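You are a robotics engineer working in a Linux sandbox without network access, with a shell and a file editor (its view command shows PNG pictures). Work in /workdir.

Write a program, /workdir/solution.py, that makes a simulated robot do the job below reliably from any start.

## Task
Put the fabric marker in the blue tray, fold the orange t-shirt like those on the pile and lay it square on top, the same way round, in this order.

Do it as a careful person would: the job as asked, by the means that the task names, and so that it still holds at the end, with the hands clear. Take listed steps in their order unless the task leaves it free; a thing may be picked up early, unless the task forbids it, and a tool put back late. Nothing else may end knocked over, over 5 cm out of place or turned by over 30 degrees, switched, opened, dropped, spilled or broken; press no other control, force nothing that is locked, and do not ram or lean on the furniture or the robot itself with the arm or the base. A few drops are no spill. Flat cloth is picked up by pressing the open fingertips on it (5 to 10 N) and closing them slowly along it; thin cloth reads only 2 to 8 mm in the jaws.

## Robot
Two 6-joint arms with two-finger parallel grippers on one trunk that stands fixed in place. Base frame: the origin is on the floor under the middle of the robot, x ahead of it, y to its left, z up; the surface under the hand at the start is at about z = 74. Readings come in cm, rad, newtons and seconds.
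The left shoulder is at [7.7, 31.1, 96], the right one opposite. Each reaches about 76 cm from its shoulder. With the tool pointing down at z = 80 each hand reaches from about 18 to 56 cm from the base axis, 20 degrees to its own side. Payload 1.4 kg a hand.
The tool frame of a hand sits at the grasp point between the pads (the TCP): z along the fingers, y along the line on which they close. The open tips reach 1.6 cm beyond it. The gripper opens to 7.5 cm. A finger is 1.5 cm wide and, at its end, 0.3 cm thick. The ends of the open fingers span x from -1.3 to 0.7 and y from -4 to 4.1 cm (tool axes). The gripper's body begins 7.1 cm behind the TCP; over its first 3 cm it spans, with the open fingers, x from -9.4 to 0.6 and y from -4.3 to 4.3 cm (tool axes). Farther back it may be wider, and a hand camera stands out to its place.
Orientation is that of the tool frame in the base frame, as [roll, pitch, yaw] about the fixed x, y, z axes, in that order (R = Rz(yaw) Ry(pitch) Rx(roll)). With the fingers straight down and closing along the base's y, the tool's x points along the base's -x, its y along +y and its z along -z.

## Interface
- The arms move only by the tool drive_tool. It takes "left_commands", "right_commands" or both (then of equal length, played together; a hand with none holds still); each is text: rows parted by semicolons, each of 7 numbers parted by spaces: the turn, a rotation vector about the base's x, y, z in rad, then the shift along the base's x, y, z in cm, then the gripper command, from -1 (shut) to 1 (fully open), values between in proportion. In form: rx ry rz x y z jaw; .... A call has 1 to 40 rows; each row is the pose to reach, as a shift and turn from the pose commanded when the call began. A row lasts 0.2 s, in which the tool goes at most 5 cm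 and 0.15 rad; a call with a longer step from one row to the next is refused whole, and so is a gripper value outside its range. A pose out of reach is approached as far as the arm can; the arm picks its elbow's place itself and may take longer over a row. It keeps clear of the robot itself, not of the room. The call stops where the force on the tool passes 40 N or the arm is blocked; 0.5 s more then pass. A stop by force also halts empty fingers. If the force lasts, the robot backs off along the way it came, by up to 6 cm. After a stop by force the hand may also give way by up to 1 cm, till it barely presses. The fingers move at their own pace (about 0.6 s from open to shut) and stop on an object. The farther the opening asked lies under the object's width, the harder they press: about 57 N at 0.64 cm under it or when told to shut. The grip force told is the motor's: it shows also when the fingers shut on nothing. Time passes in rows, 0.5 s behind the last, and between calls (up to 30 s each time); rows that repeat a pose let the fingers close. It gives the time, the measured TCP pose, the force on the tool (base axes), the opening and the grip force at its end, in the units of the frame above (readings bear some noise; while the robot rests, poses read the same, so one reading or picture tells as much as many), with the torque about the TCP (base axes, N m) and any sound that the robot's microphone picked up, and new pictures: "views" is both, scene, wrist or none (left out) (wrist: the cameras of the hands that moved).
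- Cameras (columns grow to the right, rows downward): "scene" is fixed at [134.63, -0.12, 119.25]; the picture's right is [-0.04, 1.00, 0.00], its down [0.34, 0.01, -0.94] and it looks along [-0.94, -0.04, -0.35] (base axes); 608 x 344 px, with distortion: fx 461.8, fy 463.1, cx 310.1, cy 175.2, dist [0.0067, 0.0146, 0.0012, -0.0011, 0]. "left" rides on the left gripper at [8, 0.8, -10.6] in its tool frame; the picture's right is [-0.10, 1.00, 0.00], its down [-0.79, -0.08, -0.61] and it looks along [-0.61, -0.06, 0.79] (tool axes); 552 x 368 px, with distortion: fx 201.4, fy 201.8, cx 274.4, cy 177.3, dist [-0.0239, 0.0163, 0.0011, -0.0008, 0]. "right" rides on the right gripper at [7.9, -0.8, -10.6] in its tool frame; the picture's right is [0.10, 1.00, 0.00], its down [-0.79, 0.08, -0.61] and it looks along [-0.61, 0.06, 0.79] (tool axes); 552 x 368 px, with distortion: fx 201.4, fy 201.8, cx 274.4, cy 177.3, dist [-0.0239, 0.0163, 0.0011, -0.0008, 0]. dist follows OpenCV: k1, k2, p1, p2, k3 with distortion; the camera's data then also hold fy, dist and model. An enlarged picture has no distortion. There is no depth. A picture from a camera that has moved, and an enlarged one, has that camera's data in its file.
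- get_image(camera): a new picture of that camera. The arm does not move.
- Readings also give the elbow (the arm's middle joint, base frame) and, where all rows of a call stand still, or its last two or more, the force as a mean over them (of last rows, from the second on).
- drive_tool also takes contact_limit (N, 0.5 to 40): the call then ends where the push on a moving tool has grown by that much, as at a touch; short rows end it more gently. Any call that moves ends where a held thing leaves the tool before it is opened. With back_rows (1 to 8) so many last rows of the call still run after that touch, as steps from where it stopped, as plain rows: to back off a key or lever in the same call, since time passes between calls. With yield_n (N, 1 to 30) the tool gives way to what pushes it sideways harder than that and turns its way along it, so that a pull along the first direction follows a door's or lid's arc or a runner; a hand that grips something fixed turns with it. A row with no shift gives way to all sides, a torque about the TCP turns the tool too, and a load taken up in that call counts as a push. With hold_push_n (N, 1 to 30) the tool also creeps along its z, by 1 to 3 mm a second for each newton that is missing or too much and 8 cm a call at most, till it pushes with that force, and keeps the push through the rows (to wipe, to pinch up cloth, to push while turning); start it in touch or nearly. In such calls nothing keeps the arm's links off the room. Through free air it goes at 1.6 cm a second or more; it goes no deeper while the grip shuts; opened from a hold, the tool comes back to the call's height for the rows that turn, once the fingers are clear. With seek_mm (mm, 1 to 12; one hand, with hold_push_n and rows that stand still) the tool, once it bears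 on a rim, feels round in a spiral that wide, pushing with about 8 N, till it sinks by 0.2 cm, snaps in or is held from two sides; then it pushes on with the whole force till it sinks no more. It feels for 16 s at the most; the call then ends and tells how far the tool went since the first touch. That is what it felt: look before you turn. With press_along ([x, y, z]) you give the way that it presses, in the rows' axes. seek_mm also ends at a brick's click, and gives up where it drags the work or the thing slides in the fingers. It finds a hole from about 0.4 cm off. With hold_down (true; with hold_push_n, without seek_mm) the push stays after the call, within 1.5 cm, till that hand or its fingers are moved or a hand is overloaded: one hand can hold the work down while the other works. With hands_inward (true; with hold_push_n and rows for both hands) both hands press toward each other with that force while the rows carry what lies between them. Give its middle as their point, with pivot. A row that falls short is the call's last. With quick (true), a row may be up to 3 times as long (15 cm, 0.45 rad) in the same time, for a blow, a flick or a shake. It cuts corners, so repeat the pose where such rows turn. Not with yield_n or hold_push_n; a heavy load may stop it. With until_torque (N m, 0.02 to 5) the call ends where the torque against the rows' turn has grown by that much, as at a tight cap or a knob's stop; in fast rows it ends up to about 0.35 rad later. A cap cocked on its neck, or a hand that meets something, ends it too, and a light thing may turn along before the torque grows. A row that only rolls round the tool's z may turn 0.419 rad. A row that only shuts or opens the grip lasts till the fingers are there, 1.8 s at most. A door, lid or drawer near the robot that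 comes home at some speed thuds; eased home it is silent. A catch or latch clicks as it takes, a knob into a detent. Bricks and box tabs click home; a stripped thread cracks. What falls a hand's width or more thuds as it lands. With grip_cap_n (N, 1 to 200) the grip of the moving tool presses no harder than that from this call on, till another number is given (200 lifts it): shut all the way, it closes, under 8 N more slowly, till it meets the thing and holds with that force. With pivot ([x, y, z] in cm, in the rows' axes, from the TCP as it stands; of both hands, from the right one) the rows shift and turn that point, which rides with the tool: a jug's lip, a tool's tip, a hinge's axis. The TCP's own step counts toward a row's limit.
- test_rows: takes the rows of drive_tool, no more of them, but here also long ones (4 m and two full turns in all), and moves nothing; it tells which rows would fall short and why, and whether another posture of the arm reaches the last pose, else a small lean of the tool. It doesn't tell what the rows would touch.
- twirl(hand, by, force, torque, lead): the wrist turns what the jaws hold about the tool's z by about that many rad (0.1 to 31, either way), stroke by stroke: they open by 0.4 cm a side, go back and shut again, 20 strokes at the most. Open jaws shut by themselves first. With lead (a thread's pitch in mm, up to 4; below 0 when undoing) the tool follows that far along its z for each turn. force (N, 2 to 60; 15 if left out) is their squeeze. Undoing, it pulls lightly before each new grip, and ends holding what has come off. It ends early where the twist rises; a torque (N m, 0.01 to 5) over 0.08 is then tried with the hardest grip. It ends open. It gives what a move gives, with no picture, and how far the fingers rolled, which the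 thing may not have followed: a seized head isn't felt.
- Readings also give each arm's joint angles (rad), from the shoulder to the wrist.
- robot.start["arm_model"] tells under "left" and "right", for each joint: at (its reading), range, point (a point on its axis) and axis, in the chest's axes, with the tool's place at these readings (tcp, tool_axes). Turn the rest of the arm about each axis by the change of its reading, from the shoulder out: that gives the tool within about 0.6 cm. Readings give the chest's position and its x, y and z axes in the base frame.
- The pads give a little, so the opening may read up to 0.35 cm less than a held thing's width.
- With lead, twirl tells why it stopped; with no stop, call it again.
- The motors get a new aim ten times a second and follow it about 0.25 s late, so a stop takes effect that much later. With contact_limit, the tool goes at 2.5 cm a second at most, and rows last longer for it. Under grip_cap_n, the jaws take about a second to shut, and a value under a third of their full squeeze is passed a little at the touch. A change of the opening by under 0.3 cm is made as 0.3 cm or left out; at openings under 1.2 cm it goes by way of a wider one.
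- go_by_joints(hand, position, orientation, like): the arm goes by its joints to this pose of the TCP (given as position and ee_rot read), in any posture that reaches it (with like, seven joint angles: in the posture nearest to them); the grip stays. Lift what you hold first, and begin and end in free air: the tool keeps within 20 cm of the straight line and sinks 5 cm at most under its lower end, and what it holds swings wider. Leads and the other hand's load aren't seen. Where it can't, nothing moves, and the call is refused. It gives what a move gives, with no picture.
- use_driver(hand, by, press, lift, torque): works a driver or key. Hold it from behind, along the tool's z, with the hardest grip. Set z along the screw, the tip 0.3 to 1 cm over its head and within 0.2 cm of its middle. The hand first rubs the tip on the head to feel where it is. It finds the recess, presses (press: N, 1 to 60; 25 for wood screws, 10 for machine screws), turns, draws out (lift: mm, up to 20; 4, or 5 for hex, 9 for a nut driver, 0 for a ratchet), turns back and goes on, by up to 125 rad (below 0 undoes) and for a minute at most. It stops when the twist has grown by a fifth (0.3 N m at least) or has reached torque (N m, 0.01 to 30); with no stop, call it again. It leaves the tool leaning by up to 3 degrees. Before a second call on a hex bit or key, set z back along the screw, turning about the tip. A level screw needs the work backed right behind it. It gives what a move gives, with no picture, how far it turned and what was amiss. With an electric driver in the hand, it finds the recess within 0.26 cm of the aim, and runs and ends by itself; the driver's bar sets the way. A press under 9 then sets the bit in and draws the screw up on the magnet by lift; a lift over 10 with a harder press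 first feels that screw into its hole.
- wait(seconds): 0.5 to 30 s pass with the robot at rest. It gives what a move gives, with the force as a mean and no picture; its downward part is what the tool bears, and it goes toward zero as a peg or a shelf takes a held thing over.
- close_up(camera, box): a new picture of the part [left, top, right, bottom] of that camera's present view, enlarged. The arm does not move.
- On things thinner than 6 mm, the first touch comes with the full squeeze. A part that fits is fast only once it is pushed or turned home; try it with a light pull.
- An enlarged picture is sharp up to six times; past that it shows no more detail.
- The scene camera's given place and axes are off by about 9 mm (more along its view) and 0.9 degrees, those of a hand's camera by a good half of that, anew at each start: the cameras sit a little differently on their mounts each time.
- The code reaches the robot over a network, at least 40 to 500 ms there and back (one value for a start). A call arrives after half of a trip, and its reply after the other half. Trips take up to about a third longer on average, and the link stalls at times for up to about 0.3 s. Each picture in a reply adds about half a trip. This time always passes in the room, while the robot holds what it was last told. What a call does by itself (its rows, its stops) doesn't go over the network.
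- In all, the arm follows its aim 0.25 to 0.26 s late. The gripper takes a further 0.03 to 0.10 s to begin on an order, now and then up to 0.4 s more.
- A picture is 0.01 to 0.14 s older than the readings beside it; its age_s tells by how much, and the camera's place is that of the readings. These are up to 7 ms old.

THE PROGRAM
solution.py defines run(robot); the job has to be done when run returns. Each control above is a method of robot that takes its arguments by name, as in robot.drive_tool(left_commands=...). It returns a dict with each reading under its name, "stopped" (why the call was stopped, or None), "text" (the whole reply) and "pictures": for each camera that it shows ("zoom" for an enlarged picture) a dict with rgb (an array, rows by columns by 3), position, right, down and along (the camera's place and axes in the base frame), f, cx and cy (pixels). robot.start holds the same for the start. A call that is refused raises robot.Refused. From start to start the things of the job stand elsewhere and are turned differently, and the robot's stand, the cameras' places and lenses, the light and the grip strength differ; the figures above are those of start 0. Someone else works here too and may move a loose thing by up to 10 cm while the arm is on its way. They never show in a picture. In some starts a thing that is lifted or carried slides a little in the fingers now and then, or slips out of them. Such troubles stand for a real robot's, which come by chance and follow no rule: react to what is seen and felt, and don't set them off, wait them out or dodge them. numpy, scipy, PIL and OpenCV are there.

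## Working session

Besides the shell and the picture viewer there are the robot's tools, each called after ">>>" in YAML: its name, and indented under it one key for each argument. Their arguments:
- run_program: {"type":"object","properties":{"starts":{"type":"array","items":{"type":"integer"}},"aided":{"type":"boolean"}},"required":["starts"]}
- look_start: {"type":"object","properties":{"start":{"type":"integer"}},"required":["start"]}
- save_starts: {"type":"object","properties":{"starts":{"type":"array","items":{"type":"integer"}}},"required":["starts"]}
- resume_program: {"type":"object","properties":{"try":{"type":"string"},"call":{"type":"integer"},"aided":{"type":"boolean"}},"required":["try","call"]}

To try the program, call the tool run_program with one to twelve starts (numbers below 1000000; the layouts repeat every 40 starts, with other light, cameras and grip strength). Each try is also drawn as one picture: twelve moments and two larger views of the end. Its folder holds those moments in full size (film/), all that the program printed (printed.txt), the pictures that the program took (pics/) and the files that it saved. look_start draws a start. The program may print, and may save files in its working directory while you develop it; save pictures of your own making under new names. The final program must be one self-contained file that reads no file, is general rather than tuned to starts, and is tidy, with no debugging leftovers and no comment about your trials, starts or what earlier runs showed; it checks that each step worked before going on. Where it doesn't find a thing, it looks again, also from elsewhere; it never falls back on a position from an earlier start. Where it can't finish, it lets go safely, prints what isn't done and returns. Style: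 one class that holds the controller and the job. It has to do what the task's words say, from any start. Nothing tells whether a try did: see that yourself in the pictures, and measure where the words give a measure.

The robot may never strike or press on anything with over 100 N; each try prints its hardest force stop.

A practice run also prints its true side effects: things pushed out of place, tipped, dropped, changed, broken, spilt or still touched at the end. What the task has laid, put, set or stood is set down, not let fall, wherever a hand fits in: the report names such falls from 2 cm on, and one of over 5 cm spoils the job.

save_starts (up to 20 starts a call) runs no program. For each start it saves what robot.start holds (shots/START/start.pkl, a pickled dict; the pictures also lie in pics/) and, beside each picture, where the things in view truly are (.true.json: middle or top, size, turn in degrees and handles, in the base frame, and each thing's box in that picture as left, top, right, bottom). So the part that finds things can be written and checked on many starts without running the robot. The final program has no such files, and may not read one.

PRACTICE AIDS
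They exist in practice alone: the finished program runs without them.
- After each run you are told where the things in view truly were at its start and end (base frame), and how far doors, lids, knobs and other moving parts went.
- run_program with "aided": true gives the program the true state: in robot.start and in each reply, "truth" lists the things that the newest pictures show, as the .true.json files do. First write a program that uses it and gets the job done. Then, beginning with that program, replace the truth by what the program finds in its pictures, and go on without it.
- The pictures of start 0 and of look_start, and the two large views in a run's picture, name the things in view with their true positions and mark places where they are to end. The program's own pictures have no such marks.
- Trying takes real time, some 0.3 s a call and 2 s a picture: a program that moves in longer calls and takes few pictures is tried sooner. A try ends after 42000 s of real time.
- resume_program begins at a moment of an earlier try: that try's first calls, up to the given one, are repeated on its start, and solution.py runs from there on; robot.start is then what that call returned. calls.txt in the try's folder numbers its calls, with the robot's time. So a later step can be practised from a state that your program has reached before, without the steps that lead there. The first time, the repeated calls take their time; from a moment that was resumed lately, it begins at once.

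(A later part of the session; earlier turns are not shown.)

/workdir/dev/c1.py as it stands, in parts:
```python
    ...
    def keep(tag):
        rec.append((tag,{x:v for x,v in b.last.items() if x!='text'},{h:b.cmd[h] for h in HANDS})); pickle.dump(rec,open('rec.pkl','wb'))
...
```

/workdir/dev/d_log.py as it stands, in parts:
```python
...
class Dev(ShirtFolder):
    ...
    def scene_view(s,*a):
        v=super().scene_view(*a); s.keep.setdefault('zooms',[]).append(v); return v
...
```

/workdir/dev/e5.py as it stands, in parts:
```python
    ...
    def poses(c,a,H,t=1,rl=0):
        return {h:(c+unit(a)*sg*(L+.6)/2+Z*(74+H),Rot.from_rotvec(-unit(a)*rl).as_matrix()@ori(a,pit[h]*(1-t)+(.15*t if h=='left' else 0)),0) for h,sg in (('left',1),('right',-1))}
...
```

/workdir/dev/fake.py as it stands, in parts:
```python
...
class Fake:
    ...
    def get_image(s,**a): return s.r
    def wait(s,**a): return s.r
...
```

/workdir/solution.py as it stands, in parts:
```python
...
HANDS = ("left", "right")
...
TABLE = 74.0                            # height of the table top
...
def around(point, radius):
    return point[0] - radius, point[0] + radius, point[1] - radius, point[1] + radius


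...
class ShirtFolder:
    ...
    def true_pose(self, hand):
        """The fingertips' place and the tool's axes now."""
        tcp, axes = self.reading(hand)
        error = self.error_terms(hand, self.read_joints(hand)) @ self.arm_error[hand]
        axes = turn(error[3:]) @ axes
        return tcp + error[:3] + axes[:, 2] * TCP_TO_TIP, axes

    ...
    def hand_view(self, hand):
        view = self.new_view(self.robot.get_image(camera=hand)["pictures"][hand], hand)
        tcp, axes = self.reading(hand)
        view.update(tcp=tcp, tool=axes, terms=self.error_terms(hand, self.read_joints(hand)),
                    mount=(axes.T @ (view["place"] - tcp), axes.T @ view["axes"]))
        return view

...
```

View /workdir/pics/s035.png

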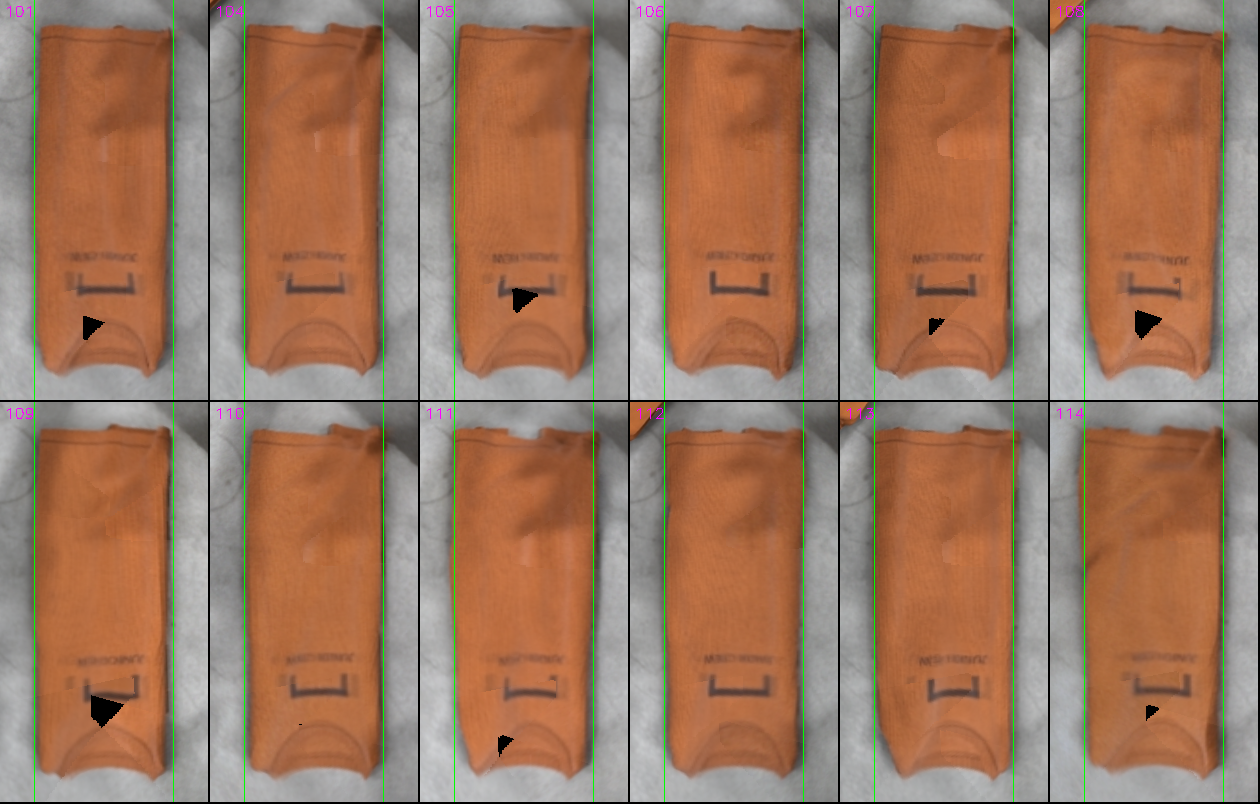

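```bash
cd /workdir; ls runs/035_start111 runs/035_start111/film; ls runs | sed 's/_start.*//' | uniq -c | tr '\n' ';'; ls dev; cat dev/cor.py dev/build.sh; cat dev/d_log.py dev/keys.py dev/var.py 2>/dev/null | head -120
```

```text
runs/035_start111:
calls.txt
film
film.png
pics
printed.txt
solution.py

runs/035_start111/film:
00_0s.png
01_13s.png
02_37s.png
03_51s.png
04_69s.png
05_86s.png
06_104s.png
07_125s.png
08_139s.png
09_168s.png
10_192s.png
11_212s.png
      1 004;      1 005;      2 006;      4 007;      1 008;      4 009;      3 010;      1 011;      8 012;      5 013;     12 014;     12 015;     12 016;      1 017;      2 018;     12 019;     12 020;     12 021;     12 022;     12 026;     12 027;     12 029;      1 032;      1 033;      1 034;     12 035;arms.npy
ba.py
ba2.py
ba3.py
body.npy
build.sh
c1.py
cast.py
cor.py
d_log.py
d_survey.py
d_tuck.py
dry.py
e1.py
e10.py
e2.py
e3.py
e4.py
e5.py
e6.py
e7.py
e8.py
e9.py
ed.py
errs.pkl
errs.py
errs15.pkl
fake.py
final_027.py
final_035.py
fit.py
h1.py
hang.py
hem.py
judge.py
k.py
keys.py
kin2.py
lib.py
links.py
m1.py
m10.py
m11.py
m12.py
m13.py
m2.py
m3.py
m4.py
m5.py
m6.py
m7.py
m8.py
m9.py
mk.py
off.py
p7.py
pfit.py
pfit2.py
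pfit3.py
probe.py
reg.py
remap.py
resurvey.py
sag.pkl
sag.py
sag2.py
sag3.py
sag4.py
sag5.py
sag_old.pkl
sheet.py
side.py
src_026
st.py
strips.py
t1.py
t_find.py
tab.py
tips.py
tipview.py
top.py
tops.py
tv.py
var.py
from hang import *
import glob,os
np.set_printoptions(precision=1,suppress=True,linewidth=200,sign=' ')
for d in sorted(sum((glob.glob(f'/workdir/runs/{a}*') for a in sys.argv[1:]),[]),key=lambda s:(s.split('/')[-1][:3],int(s.split('start')[-1]))):
    r=os.path.basename(d)
    if not os.path.exists(d+'/state.pkl'): continue
    j=load(r); k=j.keep
    if 'truth final' not in k: continue
    T=[t for t in k['truth strip'] if t['name']=='orange t-shirt'][0]; F=[t for t in k['truth final'] if t['name']=='orange t-shirt'][0]; P=max([t for t in k['truth final'] if t['name']=='folded orange t-shirt'],key=lambda t:t['centre'][2])
    if '-k' in sys.argv: print(T); break
    key='own_corners'; s=k['strip']; n=S.unit(s['angle']+np.pi/2); a=np.radians(P['yaw']+180)
    c=np.array(T[key]); f=np.array(F[key])
    print(r[:3],r[9:].ljust(4),'strip w%.1f v'%s['width'],((c-T['centre'])@n)[:2],'u',((c-T['centre'])@S.unit(s['angle']))[:2],'| final v',((f-P['centre'])@S.unit(a))[:2],'u',((f-P['centre'])@S.unit(a-np.pi/2))[:2],'box',((np.array(F['corners'])-P['centre'])@S.unit(a)).take([0,1,2,3]).ptp() if 0 else np.r_[((np.array(F['corners'])-P['centre'])@S.unit(a)).min(),((np.array(F['corners'])-P['centre'])@S.unit(a)).max()],'top %.1f'%F['top_z'],open(d+'/out.txt').readline().split(' ',2)[-1].strip().replace("'",'').replace(': ','=').replace(' ','')[:38])
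#!/bin/bash
cd /workdir; (cat src/*.py dev/d_log.py; head -4 dev/keys.py; cat dev/var.py) > solution.py; python3 -c "import ast;ast.parse(open('solution.py').read())"


# ================= development wrapper =================
import pickle,time,traceback
np.set_printoptions(precision=2,suppress=True,linewidth=220)
class Dev(ShirtFolder):
    def say(s,*a): print(*a,file=s.out)
    def move(s,step,push,**paths):
        import sys
        f=sys._getframe(1); names=[]
        while f and len(names)<2:
            if f.f_code.co_name not in('must_move','move','carry') or 0: names.append(f.f_code.co_name+':%d'%f.f_lineno)
            f=f.f_back
        ok=super().move(step,push,**paths); r=s.last
        o='%s t=%.1f real=%.0f'%(names[0],r['t'],time.time()-s.t0)
        for h in paths:
            p,R=s.true_pose(h); g=s.goal[h]
            o+=' | %s %s d%s a%.0f w%.2f Fz%.0f'%(h[0],p.round(1),(p-g[0]).round(1),np.degrees(np.linalg.norm(turn_vector(R@g[1].T))),s.opening(h),r[h+'_force'][2])
        if not ok: o+=' STOP '+str(r['stopped'])[:40]+'..'+str(r['stopped'])[-260:]+str([k[:5]+str(v) for k,v in r.items() if 'reach' in k])
        for k in r:
            if 'sound' in k: o+=' [%s: %s]'%(k,r[k])
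        s.say(' '.join(o.split())); return ok
    def carry(s,poses):
        try: super().carry(poses)
        finally:
            s.n+=1
            if s.n in SHOTS:
                c=(s.goal['left'][0]+s.goal['right'][0])/2
                s.keep.setdefault('shots',{})[s.n]=s.scene_view(around(c,SHOTS[s.n]),(TABLE,c[2]+4))
    def note(s,name,x):
        s.say('  >',name,x if not isinstance(x,dict) else {k:(np.round(v,2).tolist()) for k,v in x.items() if np.size(v)<5}); return x
    def search(s,name,find,views=None): return s.note(name,super().search(name,find,views))
    def plan_hold(s,*a):
        h=super().plan_hold(*a); s.say('  > hold',a[0],h and np.round(h,2)); return h
    def look_at_strip(s):
        st=super().look_at_strip(); s.keep['strip']=st; s.keep['stripviews']=s.keep['looks'][-2:]; s.truth('strip')
        s.say('  > edges',[(u,round(float(st['v'][abs(st['u']-u)<.5].min()),1),round(float(st['v'][abs(st['u']-u)<.5].max()),1)) for u in (2,10,21,30,38) if (abs(st['u']-u)<.5).any()]); return st
    def look_at_pile(s):
        v=super().look_at_pile(); s.keep['final']=v; s.truth('final'); return v
    def truth(s,name):
        if 'truth' in s.robot.start:
            s.keep['truth '+name]=s.robot.get_image(camera='scene')['truth']
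    def sight(s,v):
        r=super().sight(v); s.say('  > sight',v['camera'],r and '%.1f'%v['surprise']); return r
    def look(s,h):
        v=super().look(h); s.keep.setdefault('looks',[]).append(v); return v
    def scene_view(s,*a):
        v=super().scene_view(*a); s.keep.setdefault('zooms',[]).append(v); return v
    def survey(s):
        v=super().survey(); s.keep['survey']=v; return v
SHOTS={3:24,6:14,7:17}
def run(robot):
    j=Dev(robot); j.out=open('out.txt','w',buffering=1); j.t0=time.time(); j.n=0; j.keep={}
    k=which(robot); j.__dict__.update(VAR.get(k,{})); j.say('layout',k,VAR.get(k))
    try: (WORK(j) if 'WORK' in globals() else j.run())
    except Exception: j.say(traceback.format_exc()[-900:])
    j.out.close()
    pickle.dump({a:b for a,b in j.__dict__.items() if a not in('robot','sift','out','last','map_views')},open('state.pkl','wb'))
KEYS={0: [26.71, 46.07, 99.91, 30.11, -14.37, 98.37], 1: [30.73, 13.57, 95.27, 30.76, -13.13, 95.26], 2: [26.26, 46.04, 98.1, 31.0, -12.28, 95.31], 3: [24.79, 10.73, 101.15, 37.66, -18.99, 95.29], 4: [31.05, 11.98, 95.33, 31.24, -11.69, 95.3], 5: [32.97, 52.34, 95.39, 24.96, -10.01, 100.83], 6: [35.06, 18.36, 95.32, 31.46, -10.87, 95.37], 7: [26.8, 45.99, 101.14, 30.94, -13.0, 95.37], 8: [25.95, 46.29, 101.71, 30.98, -12.26, 98.98], 9: [31.64, 10.55, 98.91, 30.77, -11.75, 95.41], 10: [32.24, 52.96, 95.38, 30.14, -14.37, 101.52], 11: [35.21, 18.36, 95.32, 35.46, -17.33, 95.3], 12: [31.78, 11.28, 97.95, 30.79, -12.86, 95.34], 13: [36.04, 16.17, 95.35, 25.24, -10.39, 102.04], 14: [29.99, 14.69, 100.07, 30.81, -12.69, 95.3], 15: [31.4, 13.02, 98.4, 29.7, -15.24, 97.5], 16: [35.57, 17.05, 95.31, 30.81, -12.04, 97.66], 17: [33.6, 51.32, 95.13, 31.26, -11.72, 99.21], 18: [30.69, 13.08, 95.25, 28.86, -16.76, 101.26], 19: [25.92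, 46.95, 95.19, 37.92, -18.93, 95.27], 20: [26.51, 45.73, 101.55, 31.26, -11.68, 95.36], 21: [32.36, 7.82, 95.4, 28.38, -17.36, 101.6], 22: [32.77, 52.34, 95.34, 29.79, -15.03, 100.75], 23: [26.22, 46.29, 95.16, 30.9, -12.44, 95.33], 24: [35.39, 18.29, 95.32, 30.45, -13.64, 98.88], 25: [31.66, 10.2, 95.3, 30.85, -13.3, 101.51], 26: [30.92, 13.11, 95.34, 30.97, -12.61, 99.06], 27: [26.14, 7.54, 99.22, 30.71, -13.22, 98.93], 28: [26.16, 46.65, 95.16, 31.15, -12.02, 95.33], 29: [35.79, 17.34, 95.36, 30.3, -14.1, 97.74], 30: [25.25, 9.97, 101.25, 30.02, -14.48, 97.58], 31: [35.81, 17.28, 95.35, 34.52, -18.2, 95.32], 32: [36.1, 15.88, 95.31, 25.44, -9.52, 101.99], 33: [32.32, 53.45, 95.4, 25.2, -9.98, 101.77], 34: [31.35, 12.19, 99.92, 36.47, -15.66, 95.29], 35: [31.27, 11.64, 95.31, 25.7, -9.07, 100.12], 36: [30.49, 13.53, 98.7, 31.23, -11.6, 97.72], 37: [35.96, 16.68, 95.3, 26.16, -8.57, 99.21], 38: [31.15, 11.98, 99.77, 35.93, -16.48, 95.3], 39: [35.76, 17.17, 95.29, 30.84, -13.19, 100.89]}
def which(robot):
    v=np.array([*robot.start["left_position"],*robot.start["right_position"]])
    return min(KEYS,key=lambda k:np.abs(v-KEYS[k]).sum())

PILES={0: [30.0, -32.4, 1.0], 1: [31.1, -35.8, -1.0], 2: [31.5, -37.2, 6.0], 3: [30.8, -32.2, -2.0], 4: [29.1, -36.6, 0.0], 5: [31.1, -32.0, -5.0], 6: [31.5, -35.1, 5.0], 7: [30.1, -36.8, -2.0], 8: [30.1, -33.3, 3.0], 9: [31.0, -32.7, 3.0], 10: [30.6, -34.4, -5.0], 11: [31.5, -32.6, -5.0], 12: [30.1, -30.0, 0.0], 13: [29.9, -31.5, 1.0], 14: [31.6, -37.1, 3.0], 15: [31.3, -31.3, 5.0], 16: [31.0, -35.1, 6.0], 17: [31.1, -37.2, 2.0], 18: [31.7, -35.9, 5.0], 19: [31.1, -32.8, -7.0], 20: [31.2, -33.3, -5.0], 21: [30.5, -34.2, -2.0], 22: [30.8, -30.4, 3.0], 23: [31.6, -35.3, -7.0], 24: [31.1, -30.5, -7.0], 25: [31.3, -37.8, -1.0], 26: [30.5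, -37.5, 0.0], 27: [31.0, -34.0, -9.0], 28: [31.4, -28.8, -4.0], 29: [32.3, -34.1, 2.0], 30: [31.7, -35.7, 4.0], 31: [31.6, -37.3, 0.0], 32: [31.7, -28.6, -1.0], 33: [30.3, -30.2, 4.0], 34: [29.3, -34.7, 1.0], 35: [31.5, -36.0, 0.0], 36: [31.5, -30.2, 0.0], 37: [30.9, -36.0, 10.0], 38: [32.3, -35.6, 1.0], 39: [31.5, -34.6, -4.0]}

VAR={k:[dict(HEM_DROP=2.0),dict(HEM_DROP=2.6,HEM_INSET=.5),dict(HEM_DROP=3.2,HEM_INSET=.9,BEND=1.15)][k%3] for k in range(40)}
```

View /workdir/runs/035_start111/film.png

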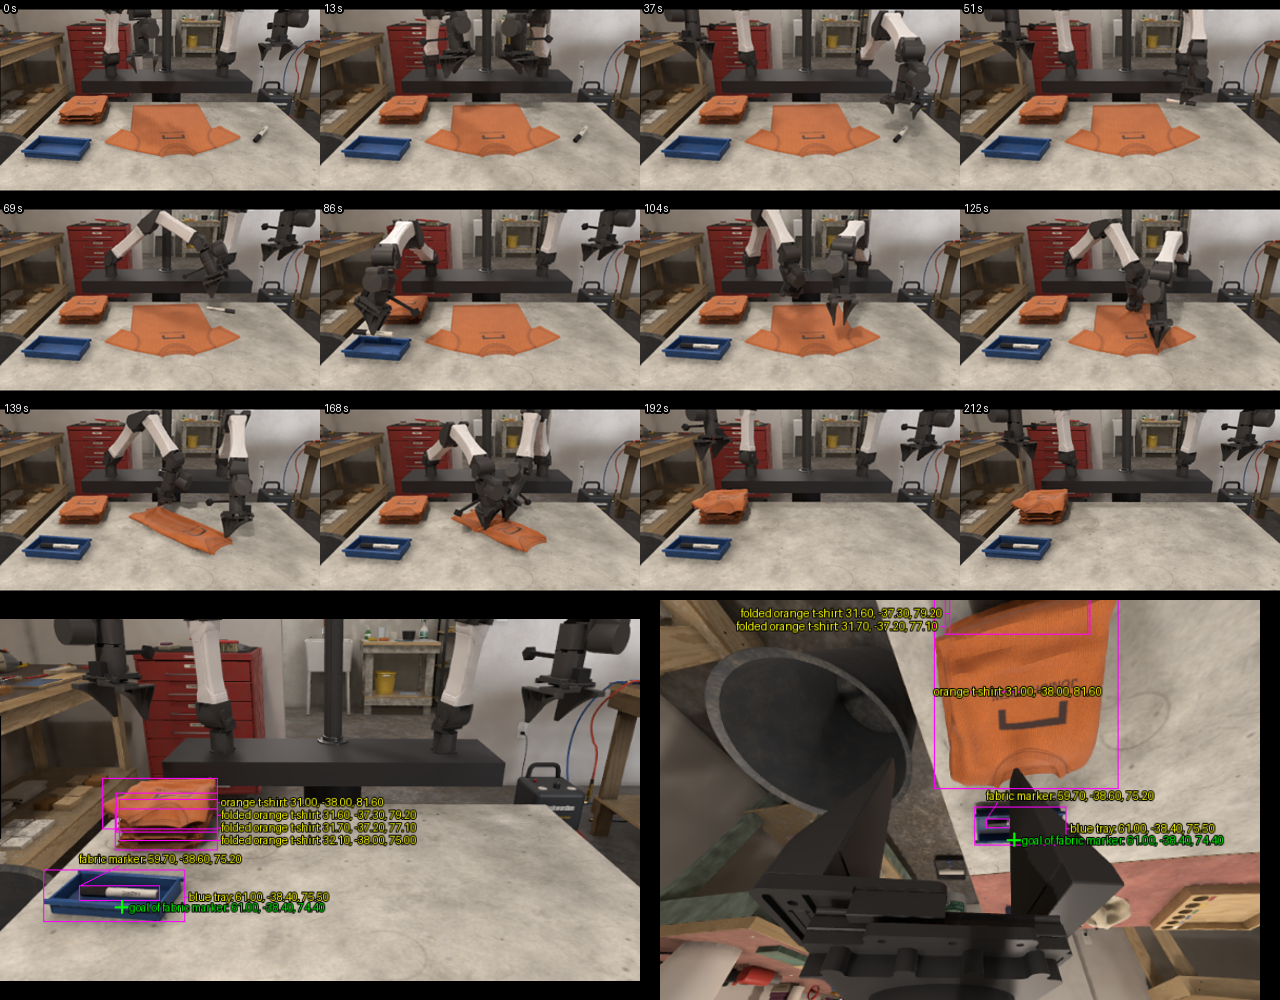

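```bash
cd /workdir; cat dev/d_tuck.py | head -60; cat dev/off.py | head -40; cat dev/hang.py | head -30; cat runs/035_start111/calls.txt | tail -32 | tr '\n' ';'; cd dev; python3 cor.py 019 020 021 022 026 029 2>&1 | cut -c1-190
```

```text
def profile(j,views):
    p=j.pile; pts=j.patches(views[:2],around(p['middle'],20),[p['middle'][2]+0.8],is_orange,0.85)[0]; l=(pts-p['middle'])@turn(UP*p['angle'])
    us=np.arange(-9,11,1.); return us,{s:np.array([(s*l[abs(l[:,0]-u)<.6,1]).max() for u in us]) for s in(1,-1)}
def tuck(j,u,goal,width,z):
    p=j.pile; t,n=unit(p['angle']),unit(p['angle']+pi/2); o=p['middle']+t*u
    A={'left':tool(p['angle']-pi/2,.6),'right':tool(p['angle']+pi/2,.3)}
    def go(step,*pts): j.must_move(step,**{h:[(o+n*SIDE[h]*v+UP*zz,A[h],width) for v,zz in pts] for h in HANDS})
    j.must_move(left=[((35,0,98),tool(-1.,.3),None)],right=[((32,-46,98),tool(.6,.1),None)])
    go(4,(15,12),(13.5,5)); j.settle(*HANDS); go(1.5,(13,z-.3)); j.settle(*HANDS)
    go(.7,(10.6,z-.2),(goal,z),(goal,z)); j.keep.setdefault('mid',[]).append(j.scene_view(around(p['middle'],16),(TABLE,86)))
    go(1.5,(12,z),(14,9)); j.must_move(left=[((30,0,100),tool(-1.,.3),OPEN),j.rest_pose('left')])
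def again(j):
    middle, angle = j.pile["middle"], j.pile["angle"]; views=[]
    j.must_move(right=[(np.r_[j.goal['right'][0][:2],98],None,OPEN)])
    for ahead, aside, height, yaw, pitch in ((0, 3, 103, 1.45, -0.22), (-1, 2, 101, -1.3, -0.3)):
        tip = np.r_[middle[:2], height] + unit(angle) * ahead + unit(angle + pi / 2) * aside
        j.must_move(right=[(tip, tool(angle + yaw, pitch), OPEN)]); views.append(j.look("right"))
    j.must_move(right=[((27, -45, 103), tool(-0.3), OPEN)])
    return views+[j.scene_view(around(middle, 16), (TABLE, middle[2] + 5))]
def run(robot):
    import glob
    tr=[t for t in robot.get_image(camera='scene')['truth'] if t['name']=='orange t-shirt'][0]
    def gap(f):
        k=pickle.load(open(f,'rb'))['keep']
        return abs(np.array([t for t in k['truth final'] if t['name']=='orange t-shirt'][0]['own_corners'])-tr['own_corners']).sum()
    f=min([f'/workdir/runs/029_start{k}/state.pkl' for k in (93,95,98,99)],key=gap)
    j=Dev(robot); j.__dict__.update(pickle.load(open(f,'rb'))); j.out=open('out.txt','w',buffering=1); j.t0=time.time()
    j.map_views=[v for v in j.keep['survey'] if v.get('specks')]; robot.start['pictures']=pickle.load(open('/workdir/shots/%s/start.pkl'%f.split('start')[1].split('/')[0],'rb'))['pictures']
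    V=j.keep['final']; j.keep={'rounds':[V]}
    try:
        for r in range(3):
            us,e=profile(j,V); j.say('L',e[1].round(1)); j.say('R',e[-1].round(1))
            T=[t for t in robot.get_image(camera='scene')['truth'] if t['name']=='orange t-shirt'][0]; print(r,'max %.1f %.1f'%(e[1].max(),e[-1].max()),T['own_corners'][:2],T['corners'],T['top_z'])
            if r==2: break
            side=max(e,key=lambda s:e[s].max()); w=np.maximum(e[side]-e[side].max()+.6,0)
            tuck(j,6.5,*[(7.6,3.0,1.0),(6.2,3.0,1.0)][r]); V=again(j); j.keep['rounds'].append(V)
    except Exception: print(traceback.format_exc()[-900:])
    pickle.dump({a:b for a,b in j.__dict__.items() if a not in('robot','sift','out','last','map_views')},open('state.pkl','wb'))
"""offline helpers: rebuild a survey from a run's raw.pkl"""
import sys,pickle,cv2,numpy as np,json,glob,types,os
np.set_printoptions(precision=2,suppress=True,linewidth=200)
def module():
    m=types.ModuleType('S'); src=''.join(open(f).read() for f in sorted(glob.glob('/workdir/src/*.py'))); exec(compile(src,'S','exec'),m.__dict__); return m
S=module()
class R: pass
def truth(k):
    o={}
    for f in glob.glob(f'/workdir/shots/{k%40}/pics/*.true.json'):
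        d=json.load(open(f)); d=d if isinstance(d,list) else d.get('things',d)
        for t in d: o.setdefault(t['name'],[]).append(t)
    return o
def survey(k,run='014',fresh=False):
    r=R(); r.start=pickle.load(open(f'/workdir/shots/{k%40}/start.pkl','rb')); j=S.ShirtFolder(r)
    c=f'/tmp/sv_{run}_{k}.pkl'
    if os.path.exists(c) and not fresh:
        d,v=pickle.load(open(c,'rb')); j.__dict__.update(d); return j,v
    v,_,_=pickle.load(open(f'/workdir/runs/{run}_start{k}/raw.pkl','rb'))
    for h in S.HANDS: j.find_fingers(h,[x for x in v if x['camera']==h])
    j.make_map(v); pickle.dump(({a:b for a,b in j.__dict__.items() if a not in('robot','sift')},v),open(c,'wb')); return j,v
KS=[40,43,46,49,52,55,58,61,64,67,70,73]
def show(ims,cols,out='/workdir/pics/a.png'):
    ims=[np.clip(i,0,255).astype(np.uint8) for i in ims]; ims=[np.dstack([i]*3) if i.ndim==2 else i for i in ims]
    h=max(i.shape[0] for i in ims); w=max(i.shape[1] for i in ims)
    ims=[np.pad(i,((0,h-i.shape[0]+2),(0,w-i.shape[1]+2),(0,0))) for i in ims]
    while len(ims)%cols: ims.append(ims[0]*0)
    cv2.imwrite(out,np.vstack([np.hstack(ims[i:i+cols]) for i in range(0,len(ims),cols)])[:,:,::-1])
"""hang.py run... : hanging shirt rectified, and final top view with the pile's outline"""
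import sys,pickle,cv2,numpy as np,re; sys.path.insert(0,'/workdir/dev')
from off import S
def load(r):
    j=S.ShirtFolder.__new__(S.ShirtFolder); j.__dict__.update(pickle.load(open(f'/workdir/runs/{r}/state.pkl','rb'))); j.sift=cv2.SIFT_create(contrastThreshold=0.012,edgeThreshold=8); return j
def plane(j,v,o,a,b,ra,rb,sc):
    A,B=np.meshgrid(np.arange(*ra,1/sc),np.arange(*rb,1/sc),indexing='ij'); return j.sample(v,o+A[...,None]*a+B[...,None]*b)[0].astype(np.uint8)
if __name__=='__main__':
  rows=[]
  for r in sys.argv[1:]:
    j=load(r); p=j.pile; t=S.unit(p['angle']); n=S.unit(p['angle']+np.pi/2); sc=11; Z=j.keep['zooms']
    im=plane(j,Z[-3],p['middle']+t*(p['length']/2+.9+j.P['start']),-S.UP,n,(-28,4),(-16,16),sc)
    for y in(-9.45,0,9.45): cv2.line(im,(int((16+y)*sc),0),(int((16+y)*sc),400),(0,255,0),1)
    cv2.line(im,(0,28*sc),(400,28*sc),(0,255,0),1)
    ims=[im]
    for v in j.keep['final']:
        im=plane(j,v,p['middle']+S.UP*1.2+t*.5,t,n,(-16,16),(-16,16),sc); cv2.rectangle(im,(int((16-9.45)*sc),int((16-11.45)*sc)),(int((16+9.45)*sc),int((16+11.45)*sc)),(0,255,0),1); ims.append(im)
    im=np.hstack(ims); cv2.putText(im,r,(4,16),0,.5,(255,255,0),1); rows.append(im)
  cv2.imwrite('/workdir/pics/a.png',np.vstack(rows)[...,::-1])
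55 124.5 s drive_tool;56 126.4 s drive_tool;57 128.0 s drive_tool;58 131.8 s drive_tool;59 135.7 s drive_tool;60 139.1 s drive_tool;61 141.2 s drive_tool;62 145.0 s drive_tool;63 145.2 s get_image;64 151.9 s drive_tool;65 152.2 s get_image;66 152.8 s get_image;67 153.5 s close_up;68 157.1 s drive_tool;69 158.8 s drive_tool;70 168.5 s drive_tool;71 170.3 s drive_tool;72 173.3 s drive_tool;73 177.8 s drive_tool;74 181.9 s drive_tool;75 184.1 s drive_tool;76 186.5 s drive_tool;77 192.3 s drive_tool;78 194.5 s drive_tool;79 194.8 s get_image;80 200.9 s drive_tool;81 201.2 s get_image;82 204.6 s drive_tool;83 204.9 s close_up;84 207.9 s drive_tool;85 208.2 s get_image;86 211.7 s drive_tool;020 21   strip w18.2 v [ 2.6 -1.9] u [-23.2 -22.8] | final v [ 4.6 -3.2] u [ 7.5  8.2] box [-9.  10.2] top 83.8 {taut1=1.7}
020 22   strip w18.6 v [ 2.1 -3.5] u [-22.8 -23.1] | final v [ 4.5 -7.1] u [ 4.9  7.2] box [-9.6 11.6] top 84.0 {taut1=1.0,hem=0.9,pl=0.5}
020 23   strip w18.1 v [ 1.6 -1.9] u [-22.5 -18.2] | final v [-0.8 -6.5] u [ 6.7  3.6] box [-10.8   8.6] top 84.8 {taut1=1.7,hem=0.9,line=-1.2,inset=3.0
020 27   strip w18.1 v [ 3.7 -3. ] u [-23.3 -23. ] | final v [ 6.6 -5.8] u [ 7.8  8.1] box [-8.7  9.1] top 83.9 {taut1=1.7,hem=0.9,line=-1.2,inset=3.0
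020 28   strip w17.5 v [ 2.4 -1.3] u [-23.2 -22.7] | final v [ 3.5 -6.4] u [ 6.6  5.9] box [-8.8  8.5] top 84.1 {taut1=1.0}
020 29   strip w18.3 v [ 2.3 -1.6] u [-23.4 -22.6] | final v [ 5.7 -4.4] u [ 7.3  6.4] box [-9.   9.4] top 83.9 {taut1=1.7}
020 30   strip w18.4 v [ 1.6 -5.9] u [-22.7 -22.7] | final v [ 4.5 -7.9] u [ 6.6  7.7] box [-8.4 11. ] top 84.1 {taut1=1.0,hem=0.9,pl=0.5}
020 31   strip w18.1 v [ 1.4 -1.5] u [-22.5 -19.2] | final v [-0.1 -6.9] u [ 5.7  4.3] box [-9.2  8.7] top 85.1 {taut1=1.7,hem=0.9,line=-1.2,inset=3.0
020 32   strip w18.6 v [ 4.  -4.9] u [-23.3 -21.7] | final v [ 6.5 -5.4] u [ 9.2  7.3] box [-8.4  9.2] top 84.4 {taut1=1.0}
020 33   strip w18.5 v [ 3.6 -3.4] u [-23.1 -23.3] | final v [ 5.4 -8.7] u [ 6.4  6.6] box [-9.2 10.4] top 84.3 {taut1=1.7}
020 36   strip w18.7 v [ 2.3  1.5] u [-22.5 -19.7] | final v [ 2.6 -4.9] u [ 5.4  6.7] box [-10.4   9.8] top 84.9 {taut1=1.0}
021 0    strip w18.7 v [ 3.6 -4.3] u [-23.1 -23.2] | final v [ 7.5 -7.1] u [ 8.3  6.9] box [-9.1  9.5] top 84.1 {}
021 1    strip w18.1 v [ 1.7 -5.4] u [-22.2 -23.8] | final v [ 4.5 -8.8] u [ 9.1  9. ] box [-9.8 10.1] top 84.0 {drag=4.0,start=2.0}
021 2    strip w19.6 v [ 7.4 -6.7] u [-21.8 -23.2] | final v [  8.  -10.9] u [ 10.3   7.4] box [-9.8  9.7] top 83.6 {drag=4.0,start=2.0,taut=1.0,wh=4.6}
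021 3    strip w18.4 v [ 2.6 -2.6] u [-23.2 -22.6] | final v [ 9.2 -6.5] u [ 2.8  5.8] box [-9.9 13.6] top 83.8 {taut=1.0,inset=2.6,wh=3.6,f1=9.0}
021 4    strip w19.2 v [ 2.6 -6.9] u [-22.3 -23.7] | final v [  4.8 -10.6] u [ 8.8  4.8] box [-10.1  12.3] top 84.0 {}
021 5    strip w18.6 v [ 3.1 -3.9] u [-23.  -23.3] | final v [ 5.4 -6.1] u [  8.7  10.4] box [-9.9 10.9] top 83.8 {drag=4.0,start=2.0}
021 6    strip w18.9 v [ 3.2 -7.6] u [-23.  -22.4] | final v [ 6.7 -9.2] u [ 9.5  9.1] box [-10.2  10.8] top 84.2 {drag=4.0,start=2.0,taut=1.0,wh=4.6}
021 7    strip w18.4 v [ 4.4 -4.7] u [-22.7 -23.5] | final v [ 5.4 -9.4] u [ 6.9  8.2] box [-9.4 10.6] top 84.0 {taut=1.0,inset=2.6,wh=3.6,f1=9.0}
021 8    strip w18.0 v [ 3.2 -4.6] u [-23.2 -22.8] | final v [ 4.2 -6.3] u [ 8.   7.6] box [-8.7  9.3] top 83.9 {}
021 34   strip w19.3 v [ 6.2 -8.3] u [-23.1 -22.3] | final v [ 7.3 -9.3] u [  9.3  10.5] box [-11.1  11.3] top 83.5 {drag=4.0,start=2.0,taut=1.0,wh=4.6}
021 35   strip w18.1 v [ 3.4 -3.1] u [-23.  -23.2] | final v [ 5.7 -6.7] u [ 7.1  8.1] box [-9.7 10.9] top 83.6 {taut=1.0,inset=2.6,wh=3.6,f1=9.0}
021 37   strip w17.7 v [ 3.2 -2.3] u [-23.4 -22.8] | final v [ 5.  -5.8] u [ 10.9   9.4] box [-9.3  8.5] top 83.6 {drag=4.0,start=2.0}
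022 9    strip w18.2 v [ 4.5 -3.1] u [-23.3 -23.3] | final v [ 5.  -6.5] u [ 9.4  9.6] box [-9.9 10.6] top 83.8 {drag=5.5,start=2.5}
022 10   strip w17.7 v [ 8.4 -4.1] u [-21.7 -22.8] | final v [  6.8 -10.2] u [ 10.5   8.7] box [-9.1 10.9] top 83.9 {taut=1.7,hemlow=1.6}
022 11   strip w17.6 v [ 1.3 -2.8] u [-22.8 -23.3] | final v [ 1.5 -4.4] u [ 8.5  8.3] box [-9.2 10.1] top 83.8 {w2=5.6,bulge2=2.5,hemlow=1.6}
022 12   strip w16.5 v [ 2.  0.] u [-23.5 -22.7] | final v [ 6.1 -5.2] u [ 9.7  9.4] box [-10.    8.7] top 84.3 {}
022 13   strip w18.1 v [ 4.3 -6.6] u [-23.4 -22.1] | final v [ 6.  -7.4] u [ 8.7  9.9] box [-9.4  9.8] top 83.5 {drag=5.5,start=2.5}
022 14   strip w17.6 v [ 2.9 -1. ] u [-23.5 -22.5] | final v [ 3.1 -5.7] u [ 8.6  8.4] box [-8.8  8.9] top 83.6 {taut=1.7,hemlow=1.6}
022 15   strip w19.4 v [ 5.3 -5.5] u [-22.7 -22.9] | final v [ 8.7 -6.7] u [ 9.1  8.7] box [-10.   10.9] top 85.1 {w2=5.6,bulge2=2.5,hemlow=1.6}
022 16   strip w17.9 v [ 3.  -3.9] u [-23.3 -22.7] | final v [ 5.2 -9.4] u [ 10.5   8.4] box [-8.5  8.8] top 84.1 {}
022 17   strip w17.9 v [ 3.9 -5.2] u [-23.  -22.6] | final v [ 3.3 -9. ] u [ 9.3  9.4] box [-9.3  7.8] top 83.8 {drag=5.5,start=2.5}
022 18   strip w17.9 v [ 3.  -2.6] u [-23.5 -23. ] | final v [ 2.4 -9.6] u [ 9.3  7.9] box [-9.5  9.5] top 83.7 {taut=1.7,hemlow=1.6}
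022 19   strip w17.5 v [ 2.5 -3.9] u [-23.1 -22.9] | final v [ 5.4 -4. ] u [ 9.   9.4] box [-8.4 10.7] top 84.1 {w2=5.6,bulge2=2.5,hemlow=1.6}
022 20   strip w18.3 v [ 2.9 -6.5] u [-22.8 -22.9] | final v [  5.1 -10.4] u [ 8.9  9.8] box [-11.1  10.7] top 84.2 {}
026 14   strip w17.1 v [ 2.3 -0.6] u [-23.8 -22.2] | final v [ 2.4 -6.7] u [ 7.2  7. ] box [-8.9  8.6] top 83.6 {line=-1.45,taut=1.7,hemlow=1.6}
026 16   strip w17.6 v [ 2.6 -1.6] u [-23.3 -22.6] | final v [ 4.2 -4.6] u [ 8.   6.8] box [-9.4  9. ] top 84.1 {hemlow=1.3}
026 21   strip w17.2 v [ 1.  -1.2] u [-23.1 -22.7] | final v [ 2.1 -2.9] u [ 6.5  7.8] box [-8.5  9.4] top 83.8 {line=-1.45}
026 22   strip w17.2 v [ 1.6 -0.5] u [-23.3 -22.7] | final v [ 4.8 -3.7] u [ 8.8  8.2] box [-9.4  8.3] top 83.8 {line=-1.45,taut=1.7,hemlow=1.6}
026 23   strip w17.6 v [ 2.  -1.6] u [-23.3 -22.9] | final v [ 2.5 -7.8] u [  7.7  10.2] box [-9.3  7.6] top 84.0 {line=-1.45,drag=5.5,start=2.5,taut=1.
026 26   strip w17.6 v [ 2.1 -1.6] u [-23.3 -22.9] | final v [ 5.1 -4.7] u [ 9.1  9.3] box [-9.4  9.1] top 83.9 {line=-1.45,taut=1.7,hemlow=1.6}
026 27   strip w16.8 v [ 3.   0.1] u [-23.6 -22.4] | final v [ 4.2 -2.9] u [ 9.3  9.6] box [-9.1  8.9] top 83.9 {line=-1.45,drag=5.5,start=2.5,taut=1.
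026 28   strip w17.6 v [ 2.9 -1.6] u [-23.3 -22.7] | final v [ 6.9 -3.7] u [ 8.7  8.2] box [-9.   9.7] top 83.8 {hemlow=1.3}
026 29   strip w17.9 v [ 3.  -2.8] u [-23.4 -22.7] | final v [ 6.6 -5.8] u [ 9.3  8.4] box [-8.7 10.4] top 83.5 {line=-1.45}
026 1000 strip w17.8 v [ 2.3 -2.3] u [-23.6 -22.6] | final v [ 4.1 -6.2] u [ 10.5   9.6] box [-9.3  9.5] top 83.6 {line=-1.45,taut=1.7,hemlow=1.6}
026 1007 strip w16.9 v [ 2.9 -5. ] u [-23.5 -22.3] | final v [ 4.5 -7. ] u [ 7.6  8.7] box [-8.   9.3] top 84.0 {line=-1.45,drag=5.5,start=2.5,taut=1.
026 1016 strip w17.4 v [ 3.  -3.1] u [-23.2 -22.8] | final v [ 3.7 -7.6] u [ 7.2  9.2] box [-9.2  8.7] top 83.7 {line=-1.45,drag=5.5,start=2.5,taut=1.
029 92   strip w17.0 v [ 1.4 -1.1] u [-23.2 -22.8] | final v [ 5.1 -4. ] u [ 7.4  8.1] box [-8.4  9.7] top 83.8 {HEM_DROP=2.0}
029 93   strip w17.1 v [ 1.8 -0.7] u [-23.3 -22.7] | final v [ 9.9 -6.4] u [ 7.5  8.9] box [-9.5 10.5] top 84.0 {HEM_DROP=2.0}
029 94   strip w16.6 v [ 0.3 -0.6] u [-23.2 -22.6] | final v [ 1.1 -3.7] u [ 7.2  8.2] box [-8.4  9.1] top 83.8 {HEM_DROP=3.2,HEM_INSET=0.9,BEND=1.15}
029 95   strip w18.7 v [ 1.1 -1.3] u [-23.5 -22. ] | final v [ 3.2 -7.4] u [ 9.   8.4] box [-10.6  10.8] top 83.3 {HEM_DROP=2.0}
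029 96   strip w17.3 v [ 1.1 -1.5] u [-23.1 -22.7] | final v [ 2.8 -6.8] u [ 9.   8.3] box [-9.   8.4] top 83.8 {HEM_DROP=3.2,HEM_INSET=0.9,BEND=1.15}
029 97   strip w17.0 v [ 1.8 -3. ] u [-23.  -22.9] | final v [ 6.3 -9.5] u [ 8.5  7.8] box [-8.5 10.1] top 83.8 {HEM_DROP=3.2,HEM_INSET=0.9,BEND=1.15}
029 98   strip w16.6 v [-0.1  0.6] u [-23.1 -22.4] | final v [  1.3 -11.2] u [ 5.   7.5] box [-9.6  9.1] top 83.7 {HEM_DROP=3.2,HEM_INSET=0.9,BEND=1.15}
029 99   strip w17.5 v [ 0.5 -1.7] u [-22.9 -23.2] | final v [ 2.7 -9.6] u [ 7.   8.5] box [-9.5  8.6] top 83.7 {HEM_DROP=2.6,HEM_INSET=0.5}
029 100  strip w17.1 v [ 1.1 -1.1] u [-23.3 -22.8] | final v [ 3.6 -5. ] u [ 8.3  7.2] box [-10.9   9.7] top 84.0 {HEM_DROP=2.6,HEM_INSET=0.5}
029 102  strip w16.8 v [ 0.3  0.1] u [-23.1 -22.6] | final v [ 5.1 -2.8] u [  8.7  10. ] box [-8.6 10.8] top 83.8 {HEM_DROP=3.2,HEM_INSET=0.9,BEND=1.15}
029 103  strip w17.1 v [ 2.1 -1.3] u [-23.4 -22. ] | final v [ 6.1 -4.7] u [ 6.2  7.7] box [-8.7 10.3] top 83.9 {HEM_DROP=2.0}
```

```bash
cd /workdir; cat > dev/d_series.py <<'E'

class Series(Dev):
    def mark(s,name,zoom=True):
        T=[t for t in s.robot.get_image(camera='scene')['truth'] if t['name']=='orange t-shirt'][0]
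        L,R=s.true_pose('left')[0],s.true_pose('right')[0]
        rec=dict(name=name,T=T,L=L,R=R,t=s.last['t'])
        if zoom:
            c=(L+R)/2; rec['zoom']=s.scene_view(around(c,16),(TABLE,c[2]+4))
        s.keep.setdefault('series',[]).append(rec)
    def carry(s,poses):
        s.n+=1
        cuts={5:[0,5,7,11],7:[0,4,8,11,16]}.get(s.n,[0,len(poses)])
        for a,b in zip(cuts,cuts[1:]):
            ShirtFolder.carry(s,poses[a:b])
            if s.n>=5: s.mark('%d.%d'%(s.n,b))
        if s.n==5:
            s.last=s.robot.wait(seconds=3.0); s.mark('wait',False)
        if s.n==6:
            s.keep['hang']=[s.hand_view(h) for h in HANDS]
Dev=Series
E
cat > dev/var.py <<'E'
VAR={}
E
(cat src/*.py dev/d_log.py dev/d_series.py; head -4 dev/keys.py; cat dev/var.py) > solution.py; python3 -m py_compile solution.py && echo ok
```

```text
ok
```

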